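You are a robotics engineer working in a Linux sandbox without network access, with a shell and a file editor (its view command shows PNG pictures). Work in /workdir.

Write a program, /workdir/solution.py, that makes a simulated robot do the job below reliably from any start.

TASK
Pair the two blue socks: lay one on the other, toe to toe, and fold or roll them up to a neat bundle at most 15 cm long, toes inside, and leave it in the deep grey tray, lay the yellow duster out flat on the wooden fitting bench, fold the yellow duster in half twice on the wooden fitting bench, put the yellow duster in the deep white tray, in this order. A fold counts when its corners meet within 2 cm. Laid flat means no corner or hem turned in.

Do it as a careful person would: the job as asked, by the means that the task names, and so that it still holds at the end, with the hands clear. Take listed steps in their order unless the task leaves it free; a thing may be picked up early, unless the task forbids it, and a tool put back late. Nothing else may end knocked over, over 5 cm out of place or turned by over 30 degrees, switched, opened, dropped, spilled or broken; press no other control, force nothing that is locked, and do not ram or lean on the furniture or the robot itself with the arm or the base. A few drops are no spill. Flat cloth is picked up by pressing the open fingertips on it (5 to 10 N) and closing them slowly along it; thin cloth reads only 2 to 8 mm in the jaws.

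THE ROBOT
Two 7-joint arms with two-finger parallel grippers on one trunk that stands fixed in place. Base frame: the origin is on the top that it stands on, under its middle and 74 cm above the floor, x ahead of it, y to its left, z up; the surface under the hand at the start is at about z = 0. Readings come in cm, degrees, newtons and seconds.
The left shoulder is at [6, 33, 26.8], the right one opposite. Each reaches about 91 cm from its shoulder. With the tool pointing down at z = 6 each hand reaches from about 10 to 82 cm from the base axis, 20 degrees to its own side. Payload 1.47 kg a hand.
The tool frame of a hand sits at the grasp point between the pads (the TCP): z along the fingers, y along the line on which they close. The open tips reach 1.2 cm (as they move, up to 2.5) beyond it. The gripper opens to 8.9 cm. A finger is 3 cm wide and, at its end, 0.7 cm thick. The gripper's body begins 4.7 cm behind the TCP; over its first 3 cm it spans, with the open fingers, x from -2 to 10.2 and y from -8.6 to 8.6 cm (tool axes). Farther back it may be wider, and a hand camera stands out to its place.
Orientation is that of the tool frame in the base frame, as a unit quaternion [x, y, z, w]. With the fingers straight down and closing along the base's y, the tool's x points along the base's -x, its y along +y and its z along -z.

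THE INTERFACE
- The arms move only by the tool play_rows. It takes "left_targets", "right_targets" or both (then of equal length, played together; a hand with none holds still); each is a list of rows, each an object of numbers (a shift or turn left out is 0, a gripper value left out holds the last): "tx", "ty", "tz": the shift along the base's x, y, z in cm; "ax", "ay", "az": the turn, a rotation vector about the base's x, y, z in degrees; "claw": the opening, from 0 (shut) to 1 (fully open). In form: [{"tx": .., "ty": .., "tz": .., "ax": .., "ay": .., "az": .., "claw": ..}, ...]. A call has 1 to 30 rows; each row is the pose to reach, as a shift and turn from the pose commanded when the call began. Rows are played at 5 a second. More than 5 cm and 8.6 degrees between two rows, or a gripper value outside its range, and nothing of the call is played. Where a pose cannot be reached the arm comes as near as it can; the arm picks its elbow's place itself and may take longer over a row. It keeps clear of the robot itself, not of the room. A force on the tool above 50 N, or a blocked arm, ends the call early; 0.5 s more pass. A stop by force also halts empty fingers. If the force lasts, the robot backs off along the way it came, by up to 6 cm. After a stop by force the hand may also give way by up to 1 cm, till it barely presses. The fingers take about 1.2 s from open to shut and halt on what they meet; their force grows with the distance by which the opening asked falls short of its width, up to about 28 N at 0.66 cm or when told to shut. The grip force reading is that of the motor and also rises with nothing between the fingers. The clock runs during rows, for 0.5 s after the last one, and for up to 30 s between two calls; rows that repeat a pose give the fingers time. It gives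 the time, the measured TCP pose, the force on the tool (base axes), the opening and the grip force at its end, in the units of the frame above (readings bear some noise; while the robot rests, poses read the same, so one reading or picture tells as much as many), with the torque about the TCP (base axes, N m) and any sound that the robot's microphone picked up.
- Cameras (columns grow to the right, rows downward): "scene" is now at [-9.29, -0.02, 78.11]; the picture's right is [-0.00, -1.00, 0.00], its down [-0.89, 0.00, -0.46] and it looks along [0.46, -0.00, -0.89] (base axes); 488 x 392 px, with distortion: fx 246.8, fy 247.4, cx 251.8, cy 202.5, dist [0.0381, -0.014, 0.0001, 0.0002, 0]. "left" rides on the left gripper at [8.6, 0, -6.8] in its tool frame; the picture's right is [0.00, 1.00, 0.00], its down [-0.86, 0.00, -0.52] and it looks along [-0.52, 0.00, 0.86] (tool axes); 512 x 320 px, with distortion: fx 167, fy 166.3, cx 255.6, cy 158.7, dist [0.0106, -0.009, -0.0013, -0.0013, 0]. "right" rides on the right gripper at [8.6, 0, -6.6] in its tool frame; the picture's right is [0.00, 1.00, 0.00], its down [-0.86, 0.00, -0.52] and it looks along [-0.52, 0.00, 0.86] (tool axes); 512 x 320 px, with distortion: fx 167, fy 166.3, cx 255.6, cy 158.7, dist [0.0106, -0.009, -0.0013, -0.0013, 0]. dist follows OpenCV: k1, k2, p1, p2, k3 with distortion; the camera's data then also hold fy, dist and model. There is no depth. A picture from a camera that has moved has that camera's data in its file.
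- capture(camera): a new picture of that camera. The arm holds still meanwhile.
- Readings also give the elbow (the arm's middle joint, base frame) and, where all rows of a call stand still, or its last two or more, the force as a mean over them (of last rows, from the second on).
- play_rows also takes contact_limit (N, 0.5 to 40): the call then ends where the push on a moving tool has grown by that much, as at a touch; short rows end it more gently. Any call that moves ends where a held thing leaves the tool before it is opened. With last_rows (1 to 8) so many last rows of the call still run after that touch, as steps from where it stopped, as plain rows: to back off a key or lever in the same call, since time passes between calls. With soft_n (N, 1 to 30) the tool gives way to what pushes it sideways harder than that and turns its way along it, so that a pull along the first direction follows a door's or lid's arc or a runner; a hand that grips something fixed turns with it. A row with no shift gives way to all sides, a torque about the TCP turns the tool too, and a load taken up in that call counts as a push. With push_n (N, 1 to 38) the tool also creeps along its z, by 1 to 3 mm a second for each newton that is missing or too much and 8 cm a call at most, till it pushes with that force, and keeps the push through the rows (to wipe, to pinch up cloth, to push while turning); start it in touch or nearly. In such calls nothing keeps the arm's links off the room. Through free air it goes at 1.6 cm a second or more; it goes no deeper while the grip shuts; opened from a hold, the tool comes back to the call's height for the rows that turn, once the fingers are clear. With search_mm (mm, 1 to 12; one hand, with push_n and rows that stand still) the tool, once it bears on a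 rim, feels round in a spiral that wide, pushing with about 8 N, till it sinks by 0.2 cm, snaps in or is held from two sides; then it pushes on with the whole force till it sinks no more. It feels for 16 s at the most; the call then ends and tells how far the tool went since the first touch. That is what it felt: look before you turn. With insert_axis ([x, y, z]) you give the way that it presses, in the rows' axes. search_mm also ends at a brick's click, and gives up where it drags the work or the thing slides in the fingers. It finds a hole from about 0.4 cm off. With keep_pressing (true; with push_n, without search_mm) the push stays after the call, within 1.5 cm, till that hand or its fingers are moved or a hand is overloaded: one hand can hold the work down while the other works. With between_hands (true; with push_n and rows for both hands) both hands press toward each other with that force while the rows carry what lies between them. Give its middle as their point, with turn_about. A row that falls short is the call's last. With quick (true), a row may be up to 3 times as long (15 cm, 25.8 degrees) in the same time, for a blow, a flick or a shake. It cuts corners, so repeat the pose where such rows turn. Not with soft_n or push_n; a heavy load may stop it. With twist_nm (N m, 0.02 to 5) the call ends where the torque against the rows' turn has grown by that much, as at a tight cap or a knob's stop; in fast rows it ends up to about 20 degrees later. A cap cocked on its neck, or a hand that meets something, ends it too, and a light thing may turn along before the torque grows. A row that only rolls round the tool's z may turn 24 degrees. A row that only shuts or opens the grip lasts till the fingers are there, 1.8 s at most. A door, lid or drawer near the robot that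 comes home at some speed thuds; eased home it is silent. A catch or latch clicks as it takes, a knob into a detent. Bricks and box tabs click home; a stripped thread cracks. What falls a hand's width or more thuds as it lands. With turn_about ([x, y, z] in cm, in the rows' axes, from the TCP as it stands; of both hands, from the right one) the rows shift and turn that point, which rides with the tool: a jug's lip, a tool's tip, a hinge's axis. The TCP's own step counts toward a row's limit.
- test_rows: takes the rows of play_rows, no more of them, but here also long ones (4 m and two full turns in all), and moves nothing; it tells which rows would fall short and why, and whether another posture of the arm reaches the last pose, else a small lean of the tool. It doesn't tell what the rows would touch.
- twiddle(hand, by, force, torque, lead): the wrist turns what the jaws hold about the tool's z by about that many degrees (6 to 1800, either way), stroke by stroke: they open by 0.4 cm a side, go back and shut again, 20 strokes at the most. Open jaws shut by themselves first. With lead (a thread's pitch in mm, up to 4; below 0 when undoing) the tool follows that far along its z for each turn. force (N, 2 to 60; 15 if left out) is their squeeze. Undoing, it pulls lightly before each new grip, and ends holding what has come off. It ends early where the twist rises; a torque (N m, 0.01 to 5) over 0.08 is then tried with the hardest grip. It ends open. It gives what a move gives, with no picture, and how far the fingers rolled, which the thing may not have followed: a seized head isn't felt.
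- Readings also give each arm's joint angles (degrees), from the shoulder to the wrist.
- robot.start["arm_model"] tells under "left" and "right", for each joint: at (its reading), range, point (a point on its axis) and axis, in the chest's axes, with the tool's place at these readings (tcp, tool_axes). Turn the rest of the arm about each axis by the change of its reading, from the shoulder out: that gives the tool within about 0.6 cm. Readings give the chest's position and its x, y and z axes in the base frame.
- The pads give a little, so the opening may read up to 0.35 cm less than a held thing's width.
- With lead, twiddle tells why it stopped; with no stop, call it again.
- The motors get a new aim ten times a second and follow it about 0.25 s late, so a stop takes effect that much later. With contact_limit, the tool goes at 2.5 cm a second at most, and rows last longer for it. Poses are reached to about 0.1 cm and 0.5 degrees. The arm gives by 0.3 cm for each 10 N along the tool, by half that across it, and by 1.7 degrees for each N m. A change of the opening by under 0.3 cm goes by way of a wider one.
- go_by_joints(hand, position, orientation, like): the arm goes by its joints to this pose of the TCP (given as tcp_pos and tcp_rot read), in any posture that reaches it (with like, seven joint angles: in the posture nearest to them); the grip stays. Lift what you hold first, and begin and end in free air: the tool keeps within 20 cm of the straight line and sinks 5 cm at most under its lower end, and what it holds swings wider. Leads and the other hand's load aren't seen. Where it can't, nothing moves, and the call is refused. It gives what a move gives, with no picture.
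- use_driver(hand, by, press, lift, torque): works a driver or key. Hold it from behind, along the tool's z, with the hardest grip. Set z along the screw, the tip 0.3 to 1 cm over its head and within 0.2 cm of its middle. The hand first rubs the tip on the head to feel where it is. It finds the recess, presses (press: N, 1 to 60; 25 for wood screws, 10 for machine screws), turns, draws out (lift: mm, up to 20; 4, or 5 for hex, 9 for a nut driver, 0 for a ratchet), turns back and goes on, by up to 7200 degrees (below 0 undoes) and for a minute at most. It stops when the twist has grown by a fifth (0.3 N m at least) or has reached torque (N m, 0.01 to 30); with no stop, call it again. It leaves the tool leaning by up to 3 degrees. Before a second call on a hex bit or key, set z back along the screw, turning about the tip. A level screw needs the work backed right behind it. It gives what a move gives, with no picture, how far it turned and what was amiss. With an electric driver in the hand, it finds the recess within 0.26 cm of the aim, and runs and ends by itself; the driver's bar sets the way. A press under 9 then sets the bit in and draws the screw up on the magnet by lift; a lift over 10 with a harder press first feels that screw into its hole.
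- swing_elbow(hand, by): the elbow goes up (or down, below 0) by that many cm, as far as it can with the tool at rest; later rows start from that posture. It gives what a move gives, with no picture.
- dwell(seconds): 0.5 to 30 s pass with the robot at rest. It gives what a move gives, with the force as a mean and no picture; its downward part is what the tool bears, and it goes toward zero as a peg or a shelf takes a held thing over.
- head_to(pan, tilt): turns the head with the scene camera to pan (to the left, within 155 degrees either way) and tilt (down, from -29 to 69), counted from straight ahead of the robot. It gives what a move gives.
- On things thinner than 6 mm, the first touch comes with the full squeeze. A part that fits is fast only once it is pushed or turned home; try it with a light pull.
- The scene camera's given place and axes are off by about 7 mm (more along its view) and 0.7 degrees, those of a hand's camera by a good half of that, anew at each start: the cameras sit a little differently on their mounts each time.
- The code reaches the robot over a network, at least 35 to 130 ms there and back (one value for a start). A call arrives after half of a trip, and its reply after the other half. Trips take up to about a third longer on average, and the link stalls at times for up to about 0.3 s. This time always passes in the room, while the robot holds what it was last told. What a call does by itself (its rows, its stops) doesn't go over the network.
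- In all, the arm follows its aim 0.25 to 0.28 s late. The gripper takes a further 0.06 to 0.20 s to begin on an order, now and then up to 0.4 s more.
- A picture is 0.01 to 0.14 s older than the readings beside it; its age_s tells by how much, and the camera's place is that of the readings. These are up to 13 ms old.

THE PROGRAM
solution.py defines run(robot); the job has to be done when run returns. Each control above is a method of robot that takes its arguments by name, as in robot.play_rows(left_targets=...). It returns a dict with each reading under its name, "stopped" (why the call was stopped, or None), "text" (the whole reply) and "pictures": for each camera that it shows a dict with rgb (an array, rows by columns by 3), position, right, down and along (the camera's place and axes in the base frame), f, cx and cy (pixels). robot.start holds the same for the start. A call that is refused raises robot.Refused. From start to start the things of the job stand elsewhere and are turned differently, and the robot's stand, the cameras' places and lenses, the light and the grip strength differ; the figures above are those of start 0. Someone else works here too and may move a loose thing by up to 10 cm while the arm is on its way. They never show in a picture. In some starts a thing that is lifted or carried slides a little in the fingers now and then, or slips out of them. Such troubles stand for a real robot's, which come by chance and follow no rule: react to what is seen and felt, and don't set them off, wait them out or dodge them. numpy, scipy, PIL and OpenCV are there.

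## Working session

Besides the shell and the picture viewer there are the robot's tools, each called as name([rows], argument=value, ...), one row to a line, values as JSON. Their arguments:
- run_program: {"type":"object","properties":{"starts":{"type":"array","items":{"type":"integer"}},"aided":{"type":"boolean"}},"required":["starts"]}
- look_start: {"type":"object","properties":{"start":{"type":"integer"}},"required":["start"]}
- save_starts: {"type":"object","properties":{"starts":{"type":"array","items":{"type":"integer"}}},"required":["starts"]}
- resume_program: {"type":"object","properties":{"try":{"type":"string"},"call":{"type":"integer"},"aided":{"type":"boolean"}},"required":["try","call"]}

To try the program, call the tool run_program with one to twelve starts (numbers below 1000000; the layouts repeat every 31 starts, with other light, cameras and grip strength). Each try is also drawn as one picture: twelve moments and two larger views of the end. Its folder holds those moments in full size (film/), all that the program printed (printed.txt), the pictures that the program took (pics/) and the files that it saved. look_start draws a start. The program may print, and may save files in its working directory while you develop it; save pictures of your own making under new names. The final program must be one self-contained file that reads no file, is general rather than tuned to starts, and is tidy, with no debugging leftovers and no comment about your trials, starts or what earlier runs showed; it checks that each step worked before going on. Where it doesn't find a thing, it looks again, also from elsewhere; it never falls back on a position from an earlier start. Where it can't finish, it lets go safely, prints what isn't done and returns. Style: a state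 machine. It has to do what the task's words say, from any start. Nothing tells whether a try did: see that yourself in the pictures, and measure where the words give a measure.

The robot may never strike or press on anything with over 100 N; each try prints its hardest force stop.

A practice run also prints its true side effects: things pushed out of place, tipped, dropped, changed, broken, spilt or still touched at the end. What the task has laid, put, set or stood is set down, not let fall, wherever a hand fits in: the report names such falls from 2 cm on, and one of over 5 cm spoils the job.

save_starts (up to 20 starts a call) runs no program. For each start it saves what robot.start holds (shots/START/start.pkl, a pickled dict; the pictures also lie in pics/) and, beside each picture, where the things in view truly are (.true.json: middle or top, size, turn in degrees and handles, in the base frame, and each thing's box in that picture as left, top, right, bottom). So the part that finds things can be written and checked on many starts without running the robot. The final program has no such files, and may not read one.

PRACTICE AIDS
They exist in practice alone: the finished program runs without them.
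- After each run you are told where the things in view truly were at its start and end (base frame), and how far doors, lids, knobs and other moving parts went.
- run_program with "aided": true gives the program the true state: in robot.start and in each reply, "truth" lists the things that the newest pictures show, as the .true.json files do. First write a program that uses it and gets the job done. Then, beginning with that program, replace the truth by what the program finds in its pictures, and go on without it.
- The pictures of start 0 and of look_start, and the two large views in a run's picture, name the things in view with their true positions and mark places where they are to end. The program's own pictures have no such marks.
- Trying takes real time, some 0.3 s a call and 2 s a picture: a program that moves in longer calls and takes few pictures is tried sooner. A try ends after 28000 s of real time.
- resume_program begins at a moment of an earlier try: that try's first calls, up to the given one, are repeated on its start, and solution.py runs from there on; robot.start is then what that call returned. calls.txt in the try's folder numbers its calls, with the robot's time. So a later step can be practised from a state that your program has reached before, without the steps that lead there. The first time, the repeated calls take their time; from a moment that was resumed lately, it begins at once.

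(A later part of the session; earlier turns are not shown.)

```bash
cd /workdir; cat src/b_vision.py
```

```text
# --------------------------------------------------------------------------------------------
# Pictures
# --------------------------------------------------------------------------------------------

BENCH_SIZE = np.array([134.0, 78.0])
WOOD = np.array([1.21, 1.0, 0.733])     # the bench's red, green and blue in neutral light


class Grid:
    """A square raster on a level plane; rows run along x and columns along y."""

    def __init__(self, centre, half, cell):
        self.cell = cell
        self.origin = np.asarray(centre, float) - half
        steps = np.arange(int(2 * half / cell) + 1) * cell
        self.points = np.stack(np.meshgrid(self.origin[0] + steps, self.origin[1] + steps, indexing="ij"), -1)

    def sample(self, values, xy, outside=0.0):
        index = np.moveaxis((np.asarray(xy, float) - self.origin) / self.cell, -1, 0)
        flat = ndimage.map_coordinates(values.astype(np.float32), index.reshape(2, -1), order=1, cval=outside)
        return flat.reshape(index.shape[1:])

    def blobs(self, mask, least_area):
        """The connected parts of a mask, largest first."""
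        labels, count = ndimage.label(mask)
        areas = np.bincount(labels.ravel(), minlength=count + 1)[1:] * self.cell ** 2
        return [labels == i + 1 for i in np.argsort(-areas) if areas[i] >= least_area]

    def outline(self, mask, spacing):
        """Evenly spaced points anticlockwise round a blob."""
        contours = cv2.findContours(mask.astype(np.uint8), cv2.RETR_EXTERNAL, cv2.CHAIN_APPROX_NONE)[0]
        points = self.origin + max(contours, key=len)[:, 0, ::-1] * self.cell
        points = ndimage.gaussian_filter1d(points, 1.2, axis=0, mode="wrap")
        if cross(points, np.roll(points, -1, axis=0)).sum() < 0:
            points = points[::-1]
        loop = np.vstack([points, points[:1]])
        run = np.r_[0.0, np.cumsum(norm(np.diff(loop, axis=0)))]
        marks = np.linspace(0, run[-1], max(int(run[-1] / spacing), 8), endpoint=False)
        return np.stack([np.interp(marks, run, loop[:, k]) for k in range(2)], -1)


class View:
    """One picture with the place of its camera."""

    def __init__(self, picture):
        self.rgb = np.asarray(picture["rgb"], np.float32)
        self.position = np.array(picture["position"], float)
        self.axes = np.array([picture["right"], picture["down"], picture["along"]], float)
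        self.focal = np.array([picture["f"], picture.get("fy", picture["f"])], float)
        self.middle = np.array([picture["cx"], picture["cy"]], float)
        self.lens = np.array(picture.get("dist", np.zeros(5)), float)
        self.blocked = np.zeros(self.rgb.shape[:2], bool)

    def project(self, points):
        local = (np.asarray(points, float) - self.position) @ self.axes.T
        depth = np.maximum(local[..., 2], 1e-3)
        x, y = local[..., 0] / depth, local[..., 1] / depth
        k1, k2, p1, p2, k3 = self.lens
        r2 = np.minimum(x * x + y * y, 4.5)
        gain = 1 + r2 * (k1 + r2 * (k2 + r2 * k3))
        bent = np.stack([x * gain + 2 * p1 * x * y + p2 * (r2 + 2 * x * x),
                         y * gain + p1 * (r2 + 2 * y * y) + 2 * p2 * x * y], -1)
        return np.where(local[..., 2:] > 0.5, np.clip(bent * self.focal + self.middle, -1e4, 1e4), -1e4)

    def from_above(self, grid, z):
        """The colours of a level plane as seen from above, and where that plane is in view."""
        points = np.dstack([grid.points, np.full(grid.points.shape[:2], z)])
        pixels = self.project(points).astype(np.float32)
        colours = cv2.remap(cv2.GaussianBlur(self.rgb, (0, 0), 0.6), pixels, None, cv2.INTER_LINEAR)
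        seen = cv2.remap((~self.blocked).astype(np.float32), pixels, None, cv2.INTER_LINEAR) > 0.99
        return colours + 4.0, seen

    def balance(self, bench):
        """Takes the colour cast out of the picture, judged by the bench's wood."""
        grid = Grid(bench.centre, 80.0, 1.0)
        colours, seen = self.from_above(grid, 0.0)
        tint = colours / colours[..., 1:2] / WOOD
        wood = seen & (bench.distance(grid.points) < -2.0) & (np.abs(np.log(tint)) < [0.13, 1.0, 0.2]).all(axis=-1)
        if wood.sum() > 100:
            self.rgb = ((self.rgb + 4.0) / np.median(tint[wood], axis=0) - 4.0).astype(np.float32)

    def block(self, balls):
        """Marks the parts of the picture that balls cover."""
        canvas = self.blocked.astype(np.uint8)
        for centre, radius in zip(balls.centres, balls.radii):
            ray = direction(centre - self.position)
            side = direction(np.cross(ray, self.axes[1]))
            pixels = self.project(centre + 1.05 * radius * unit(np.arange(0.0, 360.0, 30.0)) @ [side, np.cross(ray, side)])
            if pixels.min() > -1e4:
                cv2.fillConvexPoly(canvas, cv2.convexHull(pixels.round().astype(np.int32)), 1)
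        self.blocked = canvas > 0

    def block_fingers(self, tcp, rotation, opening):
        """Marks the parts of a hand camera's picture that its own gripper covers."""
        canvas = np.zeros(self.blocked.shape, np.uint8)
        end = finger_length(opening)
        for side in (-1, 1):
            corners = [[x, side * (opening / 2 + y), z] for x in (-1.7, 1.7)
                       for y, z in ((-0.15, end + 0.15), (1.1, end + 0.15), (-0.3, -4.7), (4.4, -4.7), (2.0, end - 2.5))]
            pixels = self.project(tcp + rotation.apply(corners))
            cv2.fillConvexPoly(canvas, cv2.convexHull(pixels.round().astype(np.int32)), 1)
        canvas[int(self.project(tcp + rotation.apply([2.0, 0.0, -4.4]))[1]):] = 1
        self.blocked = canvas > 0

    def mount_error(self, tcp, rotation):
        """How far a hand camera sits from its given place, in tool axes, judged by where its open
        fingertips appear. None if they do not stand out from what is behind them."""
        def expected(error):
            marks = []
            for side in (-1, 1):
                near = self.project(tcp + rotation.apply([1.43, side * (OPEN / 2 + 0.49), 1.2] - error))
                far = self.project(tcp + rotation.apply([-1.0, side * OPEN / 2, 1.2] - error))
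                marks += [near[0], near[1], far[0]]
            return np.array(marks)

        found = []
        for side, (u, v, _) in zip((-1, 1), expected(np.zeros(3)).round().astype(int).reshape(2, 3)):
            window = cv2.GaussianBlur(self.rgb[v - 16:v + 44, u - 28:u + 28].max(axis=2), (0, 0), 0.6)
            window = cv2.resize(window, None, fx=4, fy=4, interpolation=cv2.INTER_CUBIC)
            dark, light = np.percentile(window, [12, 60])
            labels, _ = ndimage.label(window < (dark + light) / 2)
            if light < 1.6 * dark or not labels[-1].any():
                return None
            rows, columns = np.nonzero(labels == np.bincount(labels[-1])[1:].argmax() + 1)
            innermost = columns.max() + 1 if side < 0 else columns.min()
            found += [(columns[rows < rows.min() + 10].mean() + 0.5) / 4 + u - 28.5,
                      rows.min() / 4 + v - 16.5, innermost / 4 + u - 28.5]
        fit = least_squares(lambda error: expected(error) - found, np.zeros(3))
        return fit.x if np.abs(fit.fun).max() < 1.5 and norm(fit.x) < 2.0 else None


def is_yellow(colours):
    red, green, blue = np.moveaxis(colours, -1, 0)
    fair = (green > 1.9 * blue) & (red < 1.55 * green) & (red > green) & (red > 35)
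    return ndimage.binary_propagation(fair & (green > 2.25 * blue), mask=fair)


def is_blue(colours):
    red, green, blue = np.moveaxis(colours, -1, 0)
    sure = (blue > 1.42 * red) & (blue > 1.17 * green) & (blue > 30)
    sure = ndimage.binary_opening(sure, iterations=2)
    return ndimage.binary_dilation(sure, iterations=4, mask=blue > red)


@dataclass
class Corner:
    """A corner of an outline."""
    xy: np.ndarray
    inward: np.ndarray      # along its bisector
    angle: float
    legs: tuple             # how far the outline runs straight before and after it
    blunt: float            # how far the outline stays from the point
    index: int

    def quality(self):
        """Near 1 for a sharp right angle with straight sides, as a cloth's own corner has."""
        sides = np.clip(np.array(self.legs) / 6.0, 0.0, 1.0) ** 0.7
        return float(np.exp(-((self.angle - 88) / 20) ** 2 - (max(self.blunt - 0.3, 0.0) / 0.45) ** 2) * sides.prod())


class Shape:
    """A patch of cloth as seen from above."""
    SPACING = 0.2           # of the outline's points
    SPAN = 9                # points to either side over which an angle is taken

    def __init__(self, grid, mask, seen):
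        self.grid, self.mask, self.seen = grid, ndimage.binary_fill_holes(mask), seen
        self.points = grid.points[self.mask]
        self.area = len(self.points) * grid.cell ** 2
        self.centre = self.points.mean(axis=0)
        self.outline = grid.outline(self.mask, self.SPACING)
        self.unseen = grid.sample(ndimage.binary_erosion(seen, iterations=3), self.outline) < 0.5
        self.whole = not self.unseen.any()
        self.box = Box.around(self.outline)

    def cut_at_notches(self):
        """The patches that it falls into when it is cut between its two sharpest notches."""
        angles = self.angles()
        notches = np.nonzero(angles == ndimage.maximum_filter1d(angles, 25, mode="wrap"))[0]
        ends = self.outline[notches[np.argsort(-angles[notches])[:2]]]
        ends = (ends + 0.5 * direction(ends - ends.mean(axis=0)) - self.grid.origin) / self.grid.cell
        mask = cv2.line(self.mask.astype(np.uint8), *map(tuple, ends[[0, -1], ::-1].round().astype(int).tolist()), 0, 2)
        return [Shape(self.grid, blob, self.seen) for blob in self.grid.blobs(mask > 0, 25.0)]

    def distance(self, xy):
        """How far points are outside it; below zero inside."""
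        cells = ndimage.distance_transform_edt(~self.mask) - ndimage.distance_transform_edt(self.mask)
        return self.grid.sample(cells * self.grid.cell, xy, outside=50.0)

    def end(self, outward):
        """Where the outline crosses the line that leads outward from the middle."""
        along, across = turned(self.points - self.centre, -heading(outward)).T
        return self.centre + outward * along[np.abs(across) < 1.5].max()

    def extent(self, along):
        """Its length along a direction and its width across that."""
        return np.ptp(turned(self.outline, -heading(along)), axis=0)

    def arc(self, index, start, end):
        """The outline from start to end cm after the point with this index."""
        first, last = round(start / self.SPACING), round(end / self.SPACING)
        step = 1 if last >= first else -1
        return self.outline[(index + np.arange(first, last + step, step)) % len(self.outline)]

    def straight_run(self, index, sign):
        length = 2.0
        while length < 40:
            points = self.arc(index, sign * 0.7, sign * (length + 0.5))
            middle, along = fit_line(points)
            if np.abs(cross(points - middle, along)).max() > 0.2 + 0.01 * length:
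                break
            length += 0.5
        return length

    def angles(self):
        """The inner angle at each point of the outline."""
        before, after = (np.roll(self.outline, shift, axis=0) - self.outline for shift in (self.SPAN, -self.SPAN))
        return (heading(before) - heading(after)) % 360

    def corners(self, widest=140.0):
        angles, span = self.angles(), self.SPAN
        sharpest = angles == ndimage.minimum_filter1d(angles, 2 * span + 1, mode="wrap")
        hidden = ndimage.maximum_filter1d(self.unseen.astype(int), 2 * span + 1, mode="wrap") > 0
        found = []
        for i in np.nonzero(sharpest & (angles < widest) & ~hidden)[0]:
            legs = [self.straight_run(i, sign) for sign in (-1, 1)]
            back, ahead = (fit_line(self.arc(i, sign * 0.7, sign * min(max(leg - 0.5, 2.0), 4.5)))
                           for sign, leg in zip((-1, 1), legs))
            point = meet(back, ahead)
            blunt = float(norm(self.arc(i, -1.5, 1.5) - point).min())
            found.append(Corner(point if blunt < 0.7 else self.outline[i], direction(back[1] + ahead[1]),
                                (heading(back[1]) - heading(ahead[1])) % 360, tuple(legs), blunt, int(i)))
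        return found


def cloth_in(view, colour, around, z=0.3, half=34.0, least_area=25.0):
    """The patches of a colour within a square on the bench, largest first."""
    grid = Grid(around, half, 0.1)
    colours, seen = view.from_above(grid, z)
    return [Shape(grid, blob, seen) for blob in grid.blobs(colour(colours) & seen, least_area)]


def shift_since(shape, view, colour, near):
    """How far a shape's outline round a point is out in a newer picture; None if it is not there."""
    grid = Grid(near, 9.0, 0.1)
    colours, seen = view.from_above(grid, 0.3)
    mask = ndimage.binary_opening(colour(colours) & seen, iterations=2)
    distance = ndimage.distance_transform_edt(~(mask & ndimage.binary_dilation(seen & ~mask))) * grid.cell
    points = shape.outline[norm(shape.outline - near) < norm(shape.outline - near).min() + 3.5]
    points = points[grid.sample(ndimage.binary_erosion(seen, iterations=6), points) > 0.5]
    if len(points) < 10 or not mask.any():
        return None
    shifts = Grid(np.zeros(2), 1.5, 0.1).points.reshape(-1, 2)
    misfit = np.minimum(grid.sample(distance, points + shifts[:, None], 1.0), 1.0).mean(axis=1)
    best = (misfit + 0.06 * norm(shifts)).argmin()
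    return shifts[best] if misfit[best] < 0.5 else None


def square_corners(shape):
    """The corners, in order, of a patch that has four square corners and straight sides; else None."""
    corners = sorted(sorted(shape.corners(), key=Corner.quality)[-4:], key=lambda corner: corner.index)
    if not shape.whole or len(corners) < 4 or min(corner.quality() for corner in corners) < 0.45:
        return None
    points = np.array([corner.xy for corner in corners])
    sides = np.roll(points, -1, axis=0) - points
    dents = cross(direction(sides)[:, None], shape.outline - points[:, None]).min(axis=0)
    return corners if np.abs(dents).max() < 1.3 else None


class Sock:
    """The middle line of a sock, or of two that lie on each other: from the toe by the bend to the cuff."""

    def __init__(self, shape, toward_cuff=None):
        self.shape, box = shape, shape.box
        along, across = box.local(shape.points).T
        marks = np.linspace(-1, 1, 15) * max(box.size[0] / 2 - 5.0, 1.0)
        slices = [across[np.abs(along - mark) < 0.5] for mark in marks]
        line = box.centre + turned(np.c_[marks, [piece.mean() for piece in slices]], box.angle)
        halves = fit_line(line[5::-1]), fit_line(line[-6:])
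        self.bend = meet(*halves) if abs(cross(halves[0][1], halves[1][1])) > 0.4 else line[7]
        ends = []
        for _, outward in halves:
            out = (shape.points - self.bend) @ outward
            blunt = np.sum(out > out.max() - 2.5) if toward_cuff is None else outward @ toward_cuff
            ends.append((blunt, outward, self.bend + outward * out.max()))
        (_, self.foot, self.toe), (_, self.leg, self.cuff) = sorted(ends, key=lambda end: end[0])
        self.chord = direction(self.cuff - self.toe)
        self.heel_side = np.sign(cross(self.chord, self.bend - self.toe))      # 1 on the chord's left
        self.length = norm(self.toe - self.bend) + norm(self.cuff - self.bend)
        self.width = max(np.ptp(piece) for piece in slices)

    def on_foot(self, back, aside):
        """The point that lies so far back from the toe, and so far from the middle line toward the sole."""
        return self.toe - self.foot * back - left_of(self.foot) * self.heel_side * aside


class Surfaces:
    """Where a level plane in a picture shows cloth, wood, or something grey or white."""

    def __init__(self, view, grid, z):
        colours, seen = view.from_above(grid, z)
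        self.cloth = ndimage.binary_dilation(seen & (is_yellow(colours) | is_blue(colours)), iterations=round(1.0 / grid.cell))
        bare = seen & ~self.cloth & (colours.max(axis=-1) > 30)
        self.warmth = np.log(colours[..., 0] / colours[..., 2])
        self.brightness = colours[..., 1]
        self.wood = bare & (self.warmth > max(np.percentile(np.r_[self.warmth[bare], 0.5], 88), 0.45) - 0.3)
        self.plain = bare & ~self.wood


def bench_in(views):
    """The rectangle of the wooden top that the robot stands on, from the head's pictures. It is
    fitted to the wood's edges together with the error in the camera's mounting."""
    grid = Grid((20.0, 10.0), 115.0, 0.5)
    woods = [ndimage.binary_opening(Surfaces(view, grid, 0.0).wood, iterations=3) for view in views]
    parts = grid.blobs(ndimage.binary_dilation(np.any(woods, axis=0), iterations=4), 3000.0)
    if not parts:
        return None
    rough = Box.around(grid.points[parts[0] & np.any(woods, axis=0)])
    rays = []
    for view, wood in zip(views, woods):
        edge = grid.points[ndimage.binary_dilation(~wood) & wood & ndimage.binary_erosion(view.from_above(grid, 0.0)[1], iterations=3)]
        edge = edge[np.abs(rough.distance(edge)) < 9.0][::3]
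        rays.append((np.c_[edge, np.zeros(len(edge))] - view.position) @ view.axes.T)

    def misfit(x, tolerance):
        bench, shift, twist = Box(x[:2], x[2], BENCH_SIZE), x[3:6], Rotation.from_rotvec(x[6:], degrees=True)
        parts = [x[3:] * tolerance * 0.4] * 8
        for view, local in zip(views, rays):
            origin, ray = view.position + shift @ view.axes, twist.apply(local) @ view.axes
            parts.append(bench.distance(origin[:2] - ray[:, :2] * origin[2] / ray[:, 2:]))
        return np.concatenate(parts)

    x = np.r_[rough.centre, rough.angle, np.zeros(6)]
    for tolerance in (4.0, 2.0, 1.0):
        x = least_squares(misfit, x, loss="arctan", f_scale=tolerance, args=(tolerance,)).x
    return Box(x[:2], x[2], BENCH_SIZE)


def tray_gone(view, tray):
    """Whether a picture shows the bench's wood where a tray should be."""
    grid = Grid(tray.centre, 30.0, 0.4)
    wood = ndimage.binary_opening(Surfaces(view, grid, TRAY_HEIGHT).wood, iterations=2)
    return np.sum(wood & (tray.distance(grid.points) < -1.5)) * grid.cell ** 2 > 12.0


def trays_in(view, bench, around):
    """The trays that a hand's picture shows near a point, each as (how white it is, its rim)."""
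    grid = Grid(around, 42.0, 0.4)
    rim, foot = Surfaces(view, grid, TRAY_HEIGHT), Surfaces(view, grid, 0.0)
    on_bench = bench.distance(grid.points) < 1.0
    plain = rim.plain & on_bench & ~foot.wood
    inside = (plain + 0.2 * rim.cloth - 3.0 * rim.wood - 0.7 * foot.wood - 1.0 * ~on_bench).astype(np.float32)
    outside = (rim.wood | foot.wood).astype(np.float32)
    offsets, trays = Grid(np.zeros(2), 18.0, grid.cell).points, []
    for _ in range(2):
        fits = []
        for angle in np.arange(0.0, 90.0, 2.5):
            beyond = Box(np.zeros(2), angle, np.full(2, TRAY_SIDE)).distance(offsets)
            score = sum(cv2.filter2D(values, -1, part.astype(np.float32), borderType=cv2.BORDER_CONSTANT)
                        for values, part in ((inside, beyond < 0), (outside, (beyond >= 0) & (beyond < 1.6))))
            fits.append((score.max(), Box(grid.points.reshape(-1, 2)[score.argmax()], angle, np.full(2, TRAY_SIDE))))
        tray = max(fits, key=lambda fit: fit[0])[1]
        within = tray.distance(grid.points) < -0.5
        if plain[within].mean() < max(0.5 * (~rim.cloth[within]).mean(), 0.1) or rim.wood[within].mean() > 0.05:
            break
        near, floor = rim.wood & (tray.distance(grid.points) < 12.0), plain & (tray.distance(grid.points) < -2.0 * rim.plain[within].mean())
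        brighter = np.percentile(rim.brightness[floor], 70) / np.median(rim.brightness[near])
        warmer = np.median(rim.warmth[floor]) - np.median(rim.warmth[near])
        trays.append(((brighter - 1.28) / 0.2 + (warmer + 0.51) / 0.05, tray))
        inside[within] = -3.0
    return trays
```

```bash
cd /workdir; for f in dev/tail.py dev/hooks.py dev/lab.py dev/e20.py dev/e22.py dev/build.sh dev/rr.sh dev/lg.sh; do echo "#### $f"; cat $f; done
```

```text
#### dev/tail.py


# ---- development aids ----
import os, time
np.set_printoptions(precision=2, suppress=True, linewidth=200)
START = int(os.getcwd().split('start')[-1].split('_')[0])
def log(*a):
    with open('log.txt','a') as f: print(*a,file=f)
class Spy:
    def __init__(s, robot):
        s.r=robot; s.start=robot.start; s.Refused=robot.Refused; s.n=0; s.truth=robot.start.get('truth'); s.t=0
    def __getattr__(s,name):
        def call(**k):
            t=time.time(); r=getattr(s.r,name)(**k); s.n+=1; s.t=r.get('time_s',s.t)
            hs=[h for h in HANDS if h+'_targets' in k or k.get('hand')==h]
            n=max([len(k.get(h+'_targets',[])) for h in HANDS])
            log(f"[{s.n}] {name} {n or ''} r{time.time()-t:.0f} t{r.get('time_s','')} {(r.get('stopped') or '')[:90]} {' '.join(r.get('pictures',{}))}", *[f"{h[0]} {r.get(h+'_tcp_pos')} F{r.get(h+'_ft_force')} w{r.get(h+'_gripper_width')} g{r.get(h+'_gripper_force')} E{np.round(r.get(h+'_elbow',0)).astype(int).tolist()} J{np.round(r.get(h+'_joint angles',0)).astype(int).tolist()} M{r.get(h+'_wrist_torque')}".replace(', ',',') for h in hs])
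            if name=='go_by_joints': log('     like',np.round(k['like']).astype(int).tolist())
            s.live=r.get('truth')
            if name=='capture' and isinstance(r.get('truth'),list):
                s.truth=r['truth']
                for t in r['truth']:
                    if 'own_corners' in t and t['name'][:4] in WATCH: log('     T',t['name'][:4],t['own_corners'],'top',t['top_z'],'open',t['lies_open'])
            return r
        return call
WATCH=['blue','yell']
_pic=Arms.picture
def _picture(self,camera):
    v=_pic(self,camera); v.tag=f'{self.robot.n:03d}'
    import pickle; os.makedirs('views',exist_ok=True)
    pickle.dump(dict(v.__dict__,rgb=np.clip(v.rgb+0.5,0,255).astype(np.uint8),blocked=np.packbits(v.blocked)),open(f'views/{v.tag}_{camera}_{NOTE[0]}.pkl','wb')); return v
Arms.picture=_picture
NOTE=['']
def note(t): NOTE[0]=t; log('==',t)
real_run=globals().get('run')
def run(robot):
    import traceback
    r=Spy(robot); log('start',START,time.ctime())
    try: main(r)
    except Exception as e: log(traceback.format_exc()); print('EXC',repr(e)[:100])
    log('end',time.ctime())
def V(*a): return np.array(a,float)

def true_room(T):
    b=[t for t in T if 'bench' in t['name']][0]; R=Room(Box(V(*b['top'][:2]),b['yaw'],V(134,78)))
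    for t in T:
        if 'tray' in t['name']: R.trays[t['name'].split()[1]]=Box(V(*t.get('centre',t.get('top'))[:2]),t['yaw'],V(21,20))
    return R
#### dev/hooks.py

import traceback, json
LAST=['']; FORCE=[None]; PEEK=[True]
STAGE={'stack_socks':1,'fold_toes':2,'fold_heels':3,'stow_socks':4,'fold_in_half':1,'fold_in_quarter':2,'stow_duster':3}
def hook(name):
    f=getattr(Job,name)
    def g(J):
        if name.startswith('inspect'): note(f'{name}{STAGE.get(LAST[0],0) if (name[8:]=="socks")==("sock" in LAST[0] or LAST[0] in("fold_toes","fold_heels")) else 0}')
        else: note(name); LAST[0]=name
        t=time.process_time()
        try: nxt=f(J)
        except Exception as e:
            log('SETBACK',e)
            if not isinstance(e,Setback): log(traceback.format_exc())
            raise
        log('CPU %.1f'%(time.process_time()-t))
        if name=='survey' and 'truth' in J.arms.robot.start:
            R=known_room()[0]; log('ROOM',J.room.wall_offsets-R.wall_offsets,[(k,round(float(norm(t.centre-R.trays[k].centre)),1)) for k,t in J.room.trays.items() if k in R.trays])
        if name=='inspect_duster' and J.spread and nxt==J.spread_duster: log('SPREAD',J.spread.centre,heading(J.spread.ahead),J.spread.height)
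        if name.startswith('inspect') and FORCE[0]: nxt=FORCE[0](J,nxt)
        return nxt
    g.__name__=name; setattr(Job,name,g)
for _n in [*ATTEMPTS,'inspect_socks','inspect_duster']: hook(_n)
_find=Job.find
def find(J,name):
    S=_find(J,name)
    if name=='duster' and J.folds: log('AX',(S[0].box.centre.round(1).tolist(),round(float(S[0].box.angle),1),round(float(heading(J.folds[-1])),1),round(float(heading(J.folds[0])),1),*J.halving.half.size.round(1).tolist()))
    log('SEEN',[(round(s.area),s.box.size.round(1).tolist(),round(float(norm(s.outline[::3,None]-s.outline[::3]).max()),1)) for s in S]); return S
Job.find=find
_ft=Job.find_tray
def find_tray(J,name):
    old=NOTE[0]; NOTE[0]='tray'
    try: t=_ft(J,name)
    finally: NOTE[0]=old
    log('TRAY',name,t.centre.round(1),t.angle); return t
Job.find_tray=find_tray
_scoop,_open=Arms.scoop,Arms.open_from
def peek(): return PEEK[0] and any(k in NOTE[0] for k in('stow_duster','quarter','test'))
def scoop(A,grips,*a):
    _scoop(A,grips,*a); log('HELD',*[A.width(h) for h in grips])
    if peek(): A.picture(next(iter(grips)))
def open_from(A,hand,*a):
    if peek(): A.picture(hand)
    _open(A,hand,*a)
    if peek(): A.picture(hand)
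Arms.scoop,Arms.open_from=scoop,open_from
def setvar(v):
    log('VAR',v)
    for k,x in v.items():
        if isinstance(x,dict): globals()[k].__dict__.update(x)
        else: globals()[k]=x
def known_room():
    o=json.load(open('/workdir/dev/rooms.json'))[str(START%31)]; B=lambda b:Box(V(*b[0]),b[1],V(*b[2]))
    R=Room(B(o['bench'])); R.trays={k:B(t) for k,t in o['trays'].items()}; return R,Box(V(*o['duster']),0.,V(24,24))
def true_corners(r): return V(*[t for t in r.truth if 'duster' in t['name']][0]['own_corners'])
#### dev/lab.py
def look(J,tag='look'):
    note(tag); J.shapes=J.find('duster'); return J.shapes[0]
def frame(J):
    sh=J.shapes[0]; v,u=(unit(wrap(sh.box.angle,heading(f),90.)) for f in J.folds); J.folds=[v,u]; return u,v
def report(J,r,tag,fresh=True):
    if fresh: look(J)
    u,v=frame(J); c=true_corners(r)
    if not hasattr(J,'order'):
        i=c[:,2].argmin(); s=1 if c[(i+1)%4,2]<c[i-1,2] else -1; J.order=[(i+s*k)%4 for k in range(4)]
    c=c[J.order]; e=c[1:,:2]-c[0,:2]; f=lambda a:','.join('%.1f'%x for x in a); top=[t for t in r.truth if 'duster' in t['name']][0]['top_z']
    m=norm(c[:,None,:2]-c[:,:2]).max()
    log('R',tag,'m%.1f'%m,'u',f(e@u),'v',f(e@v),'z',f(c[:,2]),'top',top,'size',f(J.shapes[0].extent(u)),'area',round(J.shapes[0].area)); return m
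def one_hand(J,xy,turns,opening,leans=(np.zeros(2),),z=0.):
    opts=[]
    for h,t,l in product(HANDS,turns,leans):
        g=unwound(h,Pose(xy,z,t,l)); opts.append((min(J.room.margin(h,g,alone=True),1)+3*min(J.room.off_rims(g,opening),0.2)-norm(l)/100-abs(g.roll(h))/500-norm(J.arms.pose(h).xy-xy)/200-abs(J.arms.pose(h).turn-g.turn)/600,h,g))
    return best(opts)[1:]
def mid(J,r,way,off=(0,0),jaws=8.8,press=0.6,back=0.3,shut=0.,pace=0.9,wide=None,pics=True):
    A=J.arms; u,v=frame(J); sh=J.shapes[0]; d=direction(u*way[0]+v*way[1]); note('mid')
    h,g=one_hand(J,sh.box.centre+u*off[0]+v*off[1],[heading(d)+90,heading(d)-90],jaws); A.travel({h:g},{h:jaws}); z=A.touch({h:g},2.6)[h]; p=replace(g,z=max(z-press,0.03))
    ws=[jaws,*np.linspace(jaws,shut,2+int(jaws/pace)),shut,shut]; A.run_jaws({h:[p]*len(ws)},ws); F=A.force(h)[2]; w=A.width(h); A.picture(h)
    A.glide({h:[p.shifted(up=2),p.shifted(up=12)]},1.5); A.picture(h); c=true_corners(r); w2=A.width(h)
    A.glide({h:[p.shifted(d*3,12),p.shifted(up=12)]},3.)
    z2=A.touch({h:g},3.5)[h]; A.picture(h); A.set_jaws({h:replace(g,z=z2-back)},wide or jaws); A.picture(h); A.glide({h:[replace(g,z=4.),replace(g,z=11.)]},2.)
    log('MID z%.2f F%.0f w%.2f>%.2f z2 %.2f hang'%(z,F,w,w2,z2),c[J.order,2]); return report(J,r,f'mid{way}{off} j{jaws} p{press} b{back}')
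#### dev/e20.py
REL=0; IRON=[]; CAP=330
_release=Job.release
def release(J,hand,flap,inward):
    A=J.arms
    if flap is not HALVED or REL==0: return _release(J,hand,flap,inward)
    p=A.pose(hand); rim=J.room.off_rims(replace(p.shifted(inward*4.),z=1.3),8.8); log('RIM %.1f'%rim)
    if rim<0: return _release(J,hand,flap,inward)
    if REL==1:
        A.feel({hand:replace(p,z=0.6)},0.4,3.5); log('PIN z%.2f F%.1f'%(A.pose(hand).z,A.force(hand)[2]))
    A.open_from(hand,-inward,8.8); p=A.pose(hand); log('OPENED F',A.force(hand))
    if REL==2 and J.room.off_rims(p.shifted(inward*6.),8.8)>0: A.glide({hand:[p.shifted(inward*6.)]},1.5); p=A.pose(hand)
    A.glide({hand:[p.shifted(up=4),replace(p.shifted(up=9),lean=np.zeros(2))]},2.)
Job.release=release
def iron(J,r,way,at,lift):
    A=J.arms; u,v=frame(J); sh=J.shapes[0]; d=direction(u*way[0]+v*way[1]); note('iron'); xy=sh.box.centre+u*at[0]+v*at[1]
    h,g=one_hand(J,xy+d*4.4,[heading(d)+90,heading(d)-90],8.8)
    if J.room.off_rims(g,8.8)<0 or J.room.margin(h,g,alone=True)<0: log('NOIRON'); return
    g=replace(g,xy=xy); A.travel({h:g},{h:0.4}); A.stroke(h,g,d,2.4,lift); report(J,r,f'iron{way}{at} l{lift}')
def main(r):
    global FRESH_STARTS
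    Q=eval(open('/workdir/dev/plan.txt').read())[START]; setvar(Q); FRESH_STARTS=0
    if Q.get('SOCKS'):
        FORCE[0]=lambda J,nxt: None if nxt==J.inspect_duster or r.t>CAP+90 else nxt
        return real_run(r)
    def survey(J):
        R,b=known_room(); J.room=J.arms.room=R; J.places['duster']=b; J.arms.travel({})
        if len(R.trays)<2: J.find_trays()
        J.find_tray=lambda n:R.trays[n]
        return J.inspect_duster
    if not Q.get('FULL'): Job.survey=survey
    Job.accept=lambda J,shape: shape.area<2.6*J.halving.half.size.prod()/2**len(J.folds)
    def force(J,nxt):
        try:
            if nxt==J.stow_duster and LAST[0]=='fold_in_quarter':
                report(J,r,f'f2 R{REL} '+('S' if 2*J.halving.half.size[1]>J.halving.half.size[0] else 'L'),False)
                for a in IRON: iron(J,r,*a)
            elif LAST[0]=='stow_duster' and len(J.folds)==2: report(J,r,f'stow off{GATHER_OFF}',False)
            if nxt is None and not Q.get('FULL'):
                for a in Q.get('MORE',[]):
                    if r.t>CAP-25: break
                    globals()['GATHER_OFF']=a; J.stow_duster(); report(J,r,f'again off{a}')
        except Setback as e: log('SETBACK',e); J.put_down(); return None
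        if nxt==J.peel_duster and J.folds or r.t>CAP+40: return None
        return nxt
    FORCE[0]=force; real_run(r)
#### dev/e22.py
CAP=335; SKEW=0.
def trail_path(place,inward,L,lead,lean,drag=0.):
    far=L-1.0+drag; end=place.z
    pts=[(far+0.5*lead-3.,L+2.5,1),(far+0.5*lead-3.,L+.7,1),(far-0.5*lead-3.,L-1.6,1),(0.,end,1)] if lead>4 else [(far+1.,L+2.5,1),(far+1.,L+.7,1),(far+1.-lead,L-1.6,1),(0.,end,1)]
    if lead>4: pts=[(far+lead-3.,L+2.5,1),(far+lead-3.,L+.7,1),(far-3.,L-1.6,1),(0.,end,1)]
    return [replace(place,xy=place.xy+inward*a,z=z,lean=inward*lean*k) for a,z,k in pts]
def layers(J,r,h,u,v,tag):
    J.arms.picture(h); c=true_corners(r)[J.order]; e=c[1:,:2]-c[0,:2]; f=lambda a:','.join('%.1f'%x for x in a); p=J.arms.pose(h)
    log('L',tag,'m%.1f'%norm(c[:,None,:2]-c[:,:2]).max(),'u',f(e@u),'v',f(e@v),'z',f(c[:,2]),'L1',f((c[0,:2]-p.xy)@np.array([u,v]).T),'h%.1f'%p.z,'w%.2f'%J.arms.width(h),'lean%.0f'%(p.lean@u))
def pick(J,xy,d,opening,L,leans=(0,45)):
    opts=[]
    for h,s in product(HANDS,(90,-90)):
        g=unwound(h,Pose(xy,0.,heading(d)+s)); R=J.room
        ms=[R.margin(h,q,alone=True) for q in (g,*[replace(g,xy=xy+d*a,z=z,lean=d*l) for l in leans for a,z in((L+2,L+2),(0,2))])]
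        opts.append((np.minimum(ms,1).sum()+3*min(ms[0],1)+5*min(R.off_rims(g,opening),0.2)-abs(g.roll(h))/300,h,g))
    return best(opts)
def let(J,h,inward,jaws):
    A=J.arms; A.open_from(h,inward,jaws); p=A.pose(h); back=-p.axes()[2]*4.
    A.glide({h:[p.shifted(back[:2],back[2]),replace(p.shifted(back[:2],9.),lean=np.zeros(2))]},2.)
def by_middle(J,r,jaws,aside,off,lays):
    A=J.arms; R=J.room; sh=J.shapes[0]; note('middle'); v=unit(wrap(sh.box.angle,heading(J.folds[0]),90.)); L=(sh.extent(left_of(v))[0]-jaws)/2+off+1.0
    opts=[]
    for u in(left_of(v),-left_of(v)):
        xy=sh.box.centre+v*aside+u*off; sc,h,g=pick(J,xy-u*2,u,jaws,L); opts.append((sc+min(R.free(sh.box.centre+u*18),4)/2,h,replace(g,xy=xy),u))
    _,h,g,u=best(opts); c=true_corners(r); lo,hi=[sorted([i for i in range(4) if ((c[i,:2]-sh.box.centre)@u>0)==k],key=lambda i:c[i,2]) for k in(0,1)]
    J.order=[lo[1],lo[0],hi[0],hi[1]]; o=c[J.order,:2]; B=np.array([u,v]).T
    g=J.reach_for('duster',sh,{h:g},jaws)[h]; q=(o-g.xy)@B; q[:2,0]*=-1
    log('L before len',q[:,0].round(1),'u',(q[1:,0]-q[0,0]).round(1),'v',(q[1:,1]-q[0,1]).round(1),'size',sh.extent(u).round(1),'L%.1f'%L)
    A.pinch({h:g},2.0,0.6); layers(J,r,h,u,v,'pinched'); A.glide({h:[replace(g,z=3.),replace(g,z=L+3.5)]},1.5); layers(J,r,h,u,v,'hang')
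    for k,(lead,lean,end,step) in enumerate(lays):
        path=trail_path(replace(g,xy=g.xy-u*2,z=end),u,L,lead,lean); A.glide({h:path[:1]},2.5); A.glide({h:path[1:]},step); layers(J,r,h,u,v,f'lay{lead},{lean},{end},{step}')
    let(J,h,u,5.); J.folds=[v,u]; J.places['duster']=Box(g.xy+u*2,heading(u),V(17,17)); return report(J,r,f'FB j{jaws} a{aside} o{off}')
def trial(J,r,kind,bite,lead=4,lean=0,end=2.0):
    A=J.arms; u,v=frame(J); sh=J.shapes[0]; note('test'+kind)
    d,aside={'A':(u,0*v),'B':(v,0*u),'C':(direction(u+v),0*u),'D':(-direction(u+v),0*u),'E':(-u,3*v),'F':(-v,3*u)}[kind]
    out=1.0 if kind in'ABC' else .4; flap=Flap(bite=bite+out,top=3.6,press=.4,thickness=1.4,sink=.2); edge=sh.end(-d)+aside-d*out; L=sh.extent(d)[0]-bite+1.
    sc,h,g=pick(J,edge+d*(flap.bite-OVERHANG)/2,d,flap.opening,L,(0,lean))
    if J.room.off_rims(g,flap.opening)<0: log('L norim'); return 0
    A.travel({h:g},{h:flap.opening}); A.scoop({h:g},d,flap); p=replace(A.pose(h),lean=np.zeros(2)); layers(J,r,h,u,v,'held'+kind)
    A.glide({h:[p.shifted(d*.3,2),replace(p.shifted(d*(L-3)*.7),z=L+3.5)]},1.5); layers(J,r,h,u,v,'hang')
    path=trail_path(replace(p,z=end),d,L,lead,lean); A.glide({h:path[:1]},2.5); A.glide({h:path[1:]},1.2); layers(J,r,h,u,v,'laid')
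    let(J,h,d,flap.opening); return report(J,r,f'T{kind} b{bite} lead{lead} lean{lean}')
PEEK[0]=False
def main(r):
    Q=eval(open('/workdir/dev/plan.txt').read())[START]; log('VAR',Q)
    def survey(J):
        R,b=known_room(); J.room=J.arms.room=R; J.places['duster']=b; J.arms.travel({})
        if len(R.trays)<2: J.find_trays()
        J.find_tray=lambda n:R.trays[n]
        return J.inspect_duster
    Job.survey=survey; Job.accept=lambda J,shape: shape.area<2.6*J.halving.half.size.prod()/2**len(J.folds); globals()['FRESH_STARTS']=0
    def force(J,nxt):
        if nxt==J.fold_in_quarter:
            try:
                m=by_middle(J,r,*Q['FB'])
                for a in Q['T']:
                    if r.t>CAP-15 or m>7: break
                    m=trial(J,r,*a)
            except Setback as e: log('SETBACK',e); J.put_down()
            return None
        return None if r.t>CAP-70 else nxt
    FORCE[0]=force; real_run(r)
#### dev/build.sh
#!/bin/bash
cd /workdir; cat src/[a-z]_*.py "$@" > solution.py; python -m py_compile solution.py && wc -l solution.py
#### dev/rr.sh
#!/bin/bash
# rr.sh RUN: result lines of each start
cd /workdir; for d in runs/$1_start*; do s=${d##*start}; echo "--- $s L$((s%31)) $(grep -o ' t[0-9][0-9.]* ' $d/log.txt | tail -1) $(grep '^== ' $d/log.txt | grep -vE 'inspect|look|tray' | sed 's/== //; s/_duster//; s/fold_in_//; s/_socks/S/' | tr '\n' ' ')"; grep -E "^(R |SETBACK|\w*Error|NOIRON|${2:-XXX})" $d/log.txt | cut -c1-170; done
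#### dev/lg.sh
#!/bin/bash
# lg.sh START [run]: compact log of the newest run of that start
d=$(ls -d /workdir/runs/${2:-*}_start$1 | tail -1)
sed -E 's/stopped in row//; s/; the c[a-z ]*  r/ r/; s/np.float64//g; s/array//g; s/([0-9]\.[0-9][0-9])[0-9]+/\1/g; s/play_rows/P/; s/the force on the tool changed by as much as was asked[^[]* ([lr]) \[/touch \1 [/' $d/log.txt | cut -c1-${W:-220}
```

```bash
cd /workdir; sed -n 1,215p src/a_geometry.py
```

```text
"""Pairs the blue socks and puts them in the grey tray, then lays out the yellow duster, folds it
twice and puts it in the white tray.

Lengths are in cm and angles in degrees, in the robot's base frame; the bench top is at z = 0.
"""
from collections import Counter
from contextlib import suppress
from dataclasses import dataclass, field, replace
from itertools import chain, permutations, product, repeat

import cv2
import numpy as np
from scipy import ndimage
from scipy.optimize import least_squares
from scipy.spatial.transform import Rotation

HANDS = ("left", "right")
OTHER = {"left": "right", "right": "left"}
SHOULDER = {"left": np.array([6.0, 33.0, 26.8]), "right": np.array([6.0, -33.0, 26.8])}
OPEN = 8.89                 # widest opening of the jaws
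CAMERA_IN_TOOL = np.array([8.6, 0.0, -6.7])
CAMERA_AXES = np.array([[0.0, 1.0, 0.0], [-0.855, 0.0, -0.518], [-0.518, 0.0, 0.855]])     # right, down, along
UPPER_ARM, FOREARM = np.array([29.3, 5.25]), np.array([34.25, -7.75])       # along each one's axis and across it
HAND_LENGTH = 27.2          # from the shut fingertips back to the flange
WRIST_OFFSET = 7.6          # from the flange across to the wrist joint
WRIST_SPAN = (16.5, 63.4)   # usable distances of the wrist joint from the shoulder
JOINT_RANGE = np.array([[-175, -116, -175, -3, -175, -95, -175], [175, 118, 175, 181, 175, 178, 175]])
SHELF_HEIGHT, SHELF_DEPTH = 61.5, 24.0      # of the shelf on the wall behind the bench
ARM_BASE, SHOULDER_BULK, MAST = 8.5, 11.0, 4.0      # radii of an arm's base, of its shoulder and of the head's mast
ROLL_LIMIT = 162.0          # of the last joint, in plans
UP = np.array([0.0, 0.0, 1.0])
SWIVEL = 25.0               # by which an elbow is swung from straight up where it needs room
STOP = 0.8                  # what a stop on the way counts against a cm that an arm lacks of free room
SIGN = {"left": 1.0, "right": -1.0}
CLEAR = 11.0                # height at which the fingertips pass over everything on the bench
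FINGER_END = 0.7            # thickness of a fingertip
TRAY_SIDE, TRAY_HEIGHT, TRAY_FLOOR = 20.0, 4.6, 0.4


class Setback(Exception):
    """A step went wrong in a way that a new look and another attempt may mend."""


class NoWay(Setback):
    """A move was refused; nothing has moved."""


def best(options):
    """The option with the highest score, which is its first entry."""
    option = max(options, key=lambda option: option[0], default=None)
    if option is None:
        raise Setback("there is no way to take the cloth")
    return option


# --------------------------------------------------------------------------------------------
# Plane geometry and poses
# --------------------------------------------------------------------------------------------

def unit(angle):
    return np.stack([np.cos(np.radians(angle)), np.sin(np.radians(angle))], -1)


def heading(v):
    return np.degrees(np.arctan2(v[..., 1], v[..., 0]))


def wrap(angle, around=0.0, period=360.0):
    return (angle - around + period / 2) % period - period / 2 + around


def dot(a, b):
    return np.einsum("...i,...i", a, b)


def norm(v):
    return np.sqrt(dot(v, v))


def direction(v):
    return v / np.maximum(norm(v), 1e-9)[..., None]


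def left_of(v):
    return np.stack([-v[..., 1], v[..., 0]], -1)


def cross(a, b):
    return a[..., 0] * b[..., 1] - a[..., 1] * b[..., 0]


def normal(a, b):
    """The cross product in space."""
    return a[..., [1, 2, 0]] * b[..., [2, 0, 1]] - a[..., [2, 0, 1]] * b[..., [1, 2, 0]]


def mixed(a, b, angle):
    """The direction that lies at an angle from a toward b."""
    angle = np.radians(angle)[..., None]
    return a * np.cos(angle) + b * np.sin(angle)


def angle_about(axis, a, b):
    return np.degrees(np.arctan2(dot(normal(a, b), axis), dot(a, b) - dot(a, axis) * dot(b, axis)))


def turned(v, angle):
    c, s = unit(angle)
    return np.asarray(v) @ np.array([[c, s], [-s, c]])


def raised(xy, z):
    xy, z = np.broadcast_arrays(xy, np.asarray(z)[..., None])
    return np.concatenate([xy, z[..., :1]], -1)


def fit_line(points):
    """Middle and direction of the best line through points, pointing from the first to the last."""
    middle = points.mean(axis=0)
    along = np.linalg.svd(points - middle, full_matrices=False)[2][0]
    return middle, along if along @ (points[-1] - points[0]) >= 0 else -along


def meet(a, b):
    """Where two lines, each given as (point, direction), cross."""
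    slope = cross(a[1], b[1])
    return a[0] + a[1] * cross(b[0] - a[0], b[1]) / (slope if abs(slope) > 1e-6 else 1e-6)


def finger_length(opening):
    """How far the fingertips reach beyond the TCP: they swing forward as they close."""
    return 5.5 * np.sqrt(1 - (0.6448 - (OPEN - opening) / 11) ** 2) - 3.0


@dataclass
class Pose:
    """A hand's pose: where its fingertips are, the heading of its camera side (the jaws close
    across that), and the heading and angle by which the fingers lean from straight down."""
    xy: np.ndarray
    z: float
    turn: float
    lean: np.ndarray = field(default_factory=lambda: np.zeros(2))
    swivel: float = 0.0     # by which the elbow is swung to the left of its usual place

    def rotation(self):
        tilt = Rotation.from_rotvec([self.lean[1], -self.lean[0], 0.0], degrees=True)
        return tilt * Rotation.from_euler("yz", [180.0, self.turn - 180.0], degrees=True)

    def axes(self):
        """The directions of the camera side, of the jaws' closing and of the fingers. The fields may be arrays."""
        way, (cos, sin) = direction(self.lean), np.moveaxis(unit(norm(self.lean)), -1, 0)
        level = [raised(v + way * (dot(v, way) * (cos - 1))[..., None], dot(v, way) * sin) for v in (unit(self.turn), unit(self.turn + 90))]
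        return *level, raised(way * sin[..., None], -cos)

    def gripper(self, opening):
        """Points on the outside of the fingers and on the lower edges of the gripper's body."""
        back = np.arange(0.0, 7.1, 0.7)
        out = np.minimum(opening / 2 + FINGER_END + 0.53 * back, 8.6)
        points = [(x, side * y, -b) for x in (-1.5, 1.5) for side in (-1, 1) for y, b in zip(out, back)]
        points += [(x, y, -4.7 - finger_length(opening)) for x in np.linspace(-2.0, 10.2, 6) for y in (-3.5, 0.0, 3.5)]
        return raised(self.xy, self.z)[..., None, :] + np.array(points) @ np.stack(np.broadcast_arrays(*self.axes()), -2)

    def tcp(self, opening):
        return raised(self.xy, self.z) - finger_length(opening) * self.axes()[2]

    def toward(self, other, share):
        return Pose(self.xy + (other.xy - self.xy) * share, self.z + (other.z - self.z) * share,
                    self.turn + (other.turn - self.turn) * share, self.lean + (other.lean - self.lean) * share)

    def at(self, index):
        """One pose or several out of a pose whose fields are arrays."""
        shape = np.broadcast_shapes(self.xy.shape[:-1], np.shape(self.z), np.shape(self.turn), self.lean.shape[:-1])
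        xy, lean = (np.broadcast_to(v, shape + (2,))[index] for v in (self.xy, self.lean))
        z, turn, swivel = (np.broadcast_to(v, shape)[index] for v in (self.z, self.turn, self.swivel))
        return Pose(xy, z, turn, lean, swivel)

    def roll(self, hand):
        """Roughly how far the hand is turned from having its camera side away from the shoulder."""
        return self.turn - heading(self.xy - SHOULDER[hand][:2])

    def shifted(self, by=(0.0, 0.0), up=0.0):
        return replace(self, xy=self.xy + by, z=self.z + up)

    @staticmethod
    def stacked(poses):
        return Pose(*(np.array([getattr(pose, name) for pose in poses]) for name in ("xy", "z", "turn", "lean")))

    @staticmethod
    def of_tool(tcp, rotation, opening):
        fingers = rotation.apply([0.0, 0.0, 1.0])
        lean = direction(fingers[:2]) * np.degrees(np.arccos(np.clip(-fingers[2], -1, 1)))
        upright = Rotation.from_rotvec([-lean[1], lean[0], 0.0], degrees=True) * rotation
        tip = tcp + fingers * finger_length(opening)
        return Pose(tip[:2], float(tip[2]), heading(upright.apply([1.0, 0.0, 0.0])), lean)


@dataclass
class Box:
    """A rectangle on the bench."""
    centre: np.ndarray
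    angle: float
    size: np.ndarray

    def local(self, xy):
        return turned(xy - self.centre, -self.angle)

    def distance(self, xy):
        """How far points are outside it; below zero inside."""
        beyond = np.abs(self.local(xy)) - self.size / 2
        return norm(np.maximum(beyond, 0.0)) + np.minimum(beyond.max(axis=-1), 0.0)

    def corners(self):
        return self.centre + turned(np.array([[1, 1], [-1, 1], [-1, -1], [1, -1]]) * self.size / 2, self.angle)

    @staticmethod
```

```bash
cd /workdir; sed -n 215,540p src/a_geometry.py | grep -nE '^\s*(class|def) |"""' | cut -c1-190; grep -n "def off_rims" -A 22 src/a_geometry.py
```

```text
2:    def around(points):
3:        """The least rectangle round points, with its long side first."""
8:class Balls:
9:    """Balls that cover something. Their centres may have leading axes, for many places at once."""
11:    def __init__(self, centres, radii):
14:    def gap(self, other):
19:class Arm(Balls):
20:    """An arm in one posture or many. It is given by the directions of its upper arm, of the elbow's
21:    hinge, of its forearm and from the wrist joint to the flange, and by the tool's axes."""
26:    def __init__(self, hand, upper, hinge, fore, offset, tool):
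42:    def at_joints(hand, joints):
56:    def at_pose(hand, pose, swivel):
57:        """The arm whose elbow is swung from straight up to the left by an angle."""
78:    def swivel(self):
82:    def joints(self):
83:        """The two sets of joint angles for it, with the shoulder bent forward and backward."""
94:    def pose(self, opening):
98:def in_range(joints):
99:    """By how many degrees postures are within the joints' ranges."""
103:def follow(hand, joints, poses, opening):
104:    """The joint angles at which an arm passes poses when it moves its joints as little as it can."""
105:    def least_step(jacobian, error):
124:class Room:
125:    """The bench, the walls that may stand along it, the trays on it, and how the arms best keep clear of these."""
127:    def __init__(self, bench):
140:    def best_swivel(self, hand):
141:        """An elbow that would stand under the shelf is kept swung away from the wall, and any other straight up."""
145:    def arm(self, hand, pose):
148:    def aside(self, hand, box=None, other=None):
149:        """Where an idle hand waits: far to its own side, and clear of a box at which the other arm looks."""
158:    def off_trays(self, xy):
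161:    def off_obstacles(self, xy):
162:        """How far points of the bench top are from the trays and the robot's own feet."""
166:    def free(self, xy):
167:        """How far points are inside the clear part of the bench top."""
170:    def off_walls(self, arm):
171:        """How far each part of an arm is from the walls and the shelf. The narrow room under the shelf counts double."""
178:    def off_rims(self, pose, opening):
179:        """How far the gripper is from the walls of the trays, be it inside or outside them."""
184:    def off_robot(self, arm):
185:        """How far an arm is from the robot's fixed parts."""
191:    def clearance(self, arm):
192:        """The room, in cm, that an arm has left to its own limits, the robot and the walls."""
195:    def margin(self, hand, pose, alone=False):
196:        """An arm's clearance at poses, and when it works alone also that to the other arm at home."""
200:    def leaning(self, hand, pose, alone=False):
201:        """The least extra lean, away from the shoulder or toward it, that brings poses within
202:        reach, and the margin that they have with it."""
213:    def within_reach(self, hand, pose):
216:    def eased(self, hand, rows):
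217:        """Rows of poses with a smoothly changing extra lean where they would be out of reach."""
236:    def rows(self, starts, paths, step):
237:        """The rows that take the hands along paths, leaning where they have to."""
242:    def ease_of(self, starts, paths):
243:        """How well one hand or both can follow paths: zero at best, and far below where they cannot."""
250:    def apart(self, poses):
251:        """The gap between the two arms at their poses."""
254:    def postures(self, hand, pose, opening):
255:        """The sets of joint angles with which an arm takes a pose."""
260:    def cramp(self, hand, starts, ends, other):
261:        """How cramped moves by the joints are: near zero for a short one through free air."""
271:    def stops(self, hand, z, roll):
272:        """Roomy postures by way of which an arm may travel."""
278:    def route(self, hand, start, ends, other):
279:        """The least cramped way from a posture to one of several, direct or with one or two stops: its cramp and its postures."""
296:def sweep(start, end):
297:    """Evenly spaced steps from start to end, along a new axis before the last."""
301:def in_rows(starts, paths, step, most_swing=7.8):
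302:    """Paths cut into rows of step cm at most, so that both hands pass their poses together."""
316:def unwound(hand, pose):
317:    """The same pose with its turn counted so that the wrist is not rolled past its stop."""
321:def by_finger(xy, z, side, turn, tilt, opening):
322:    """The pose that has the finger on one side at a place, and higher than the other by a tilt."""
392:    def off_rims(self, pose, opening):
393-        """How far the gripper is from the walls of the trays, be it inside or outside them."""
394-        points = pose.gripper(opening)
395-        over = np.maximum(points[..., 2] - TRAY_HEIGHT, 0.0)
396-        return np.min([np.hypot(tray.distance(points[..., :2]), over).min(axis=-1) for tray in self.trays.values()], axis=0) - 0.5
397-
398-    def off_robot(self, arm):
399-        """How far an arm is from the robot's fixed parts."""
400-        xy = arm.centres[..., :2]
401-        off_bases = [(norm(xy - base[:2]) - ARM_BASE - arm.radii)[..., Arm.HAND].min(axis=-1) for base in SHOULDER.values()]
402-        off_shoulder = arm.gap(Balls([SHOULDER[OTHER[arm.hand]]], [SHOULDER_BULK]))
403-        return np.min([(norm(xy) - MAST - arm.radii).min(axis=-1), off_shoulder, *off_bases], axis=0)
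404-
405-    def clearance(self, arm):
406-        """The room, in cm, that an arm has left to its own limits, the robot and the walls."""
407-        return np.minimum(arm.limits, np.minimum(self.off_walls(arm).min(axis=-1), self.off_robot(arm)))
408-
409-    def margin(self, hand, pose, alone=False):
410-        """An arm's clearance at poses, and when it works alone also that to the other arm at home."""
411-        arm = self.arm(hand, pose)
412-        return np.minimum(self.clearance(arm), arm.gap(self.idle[OTHER[hand]])) if alone else self.clearance(arm)
413-
414-    def leaning(self, hand, pose, alone=False):
```

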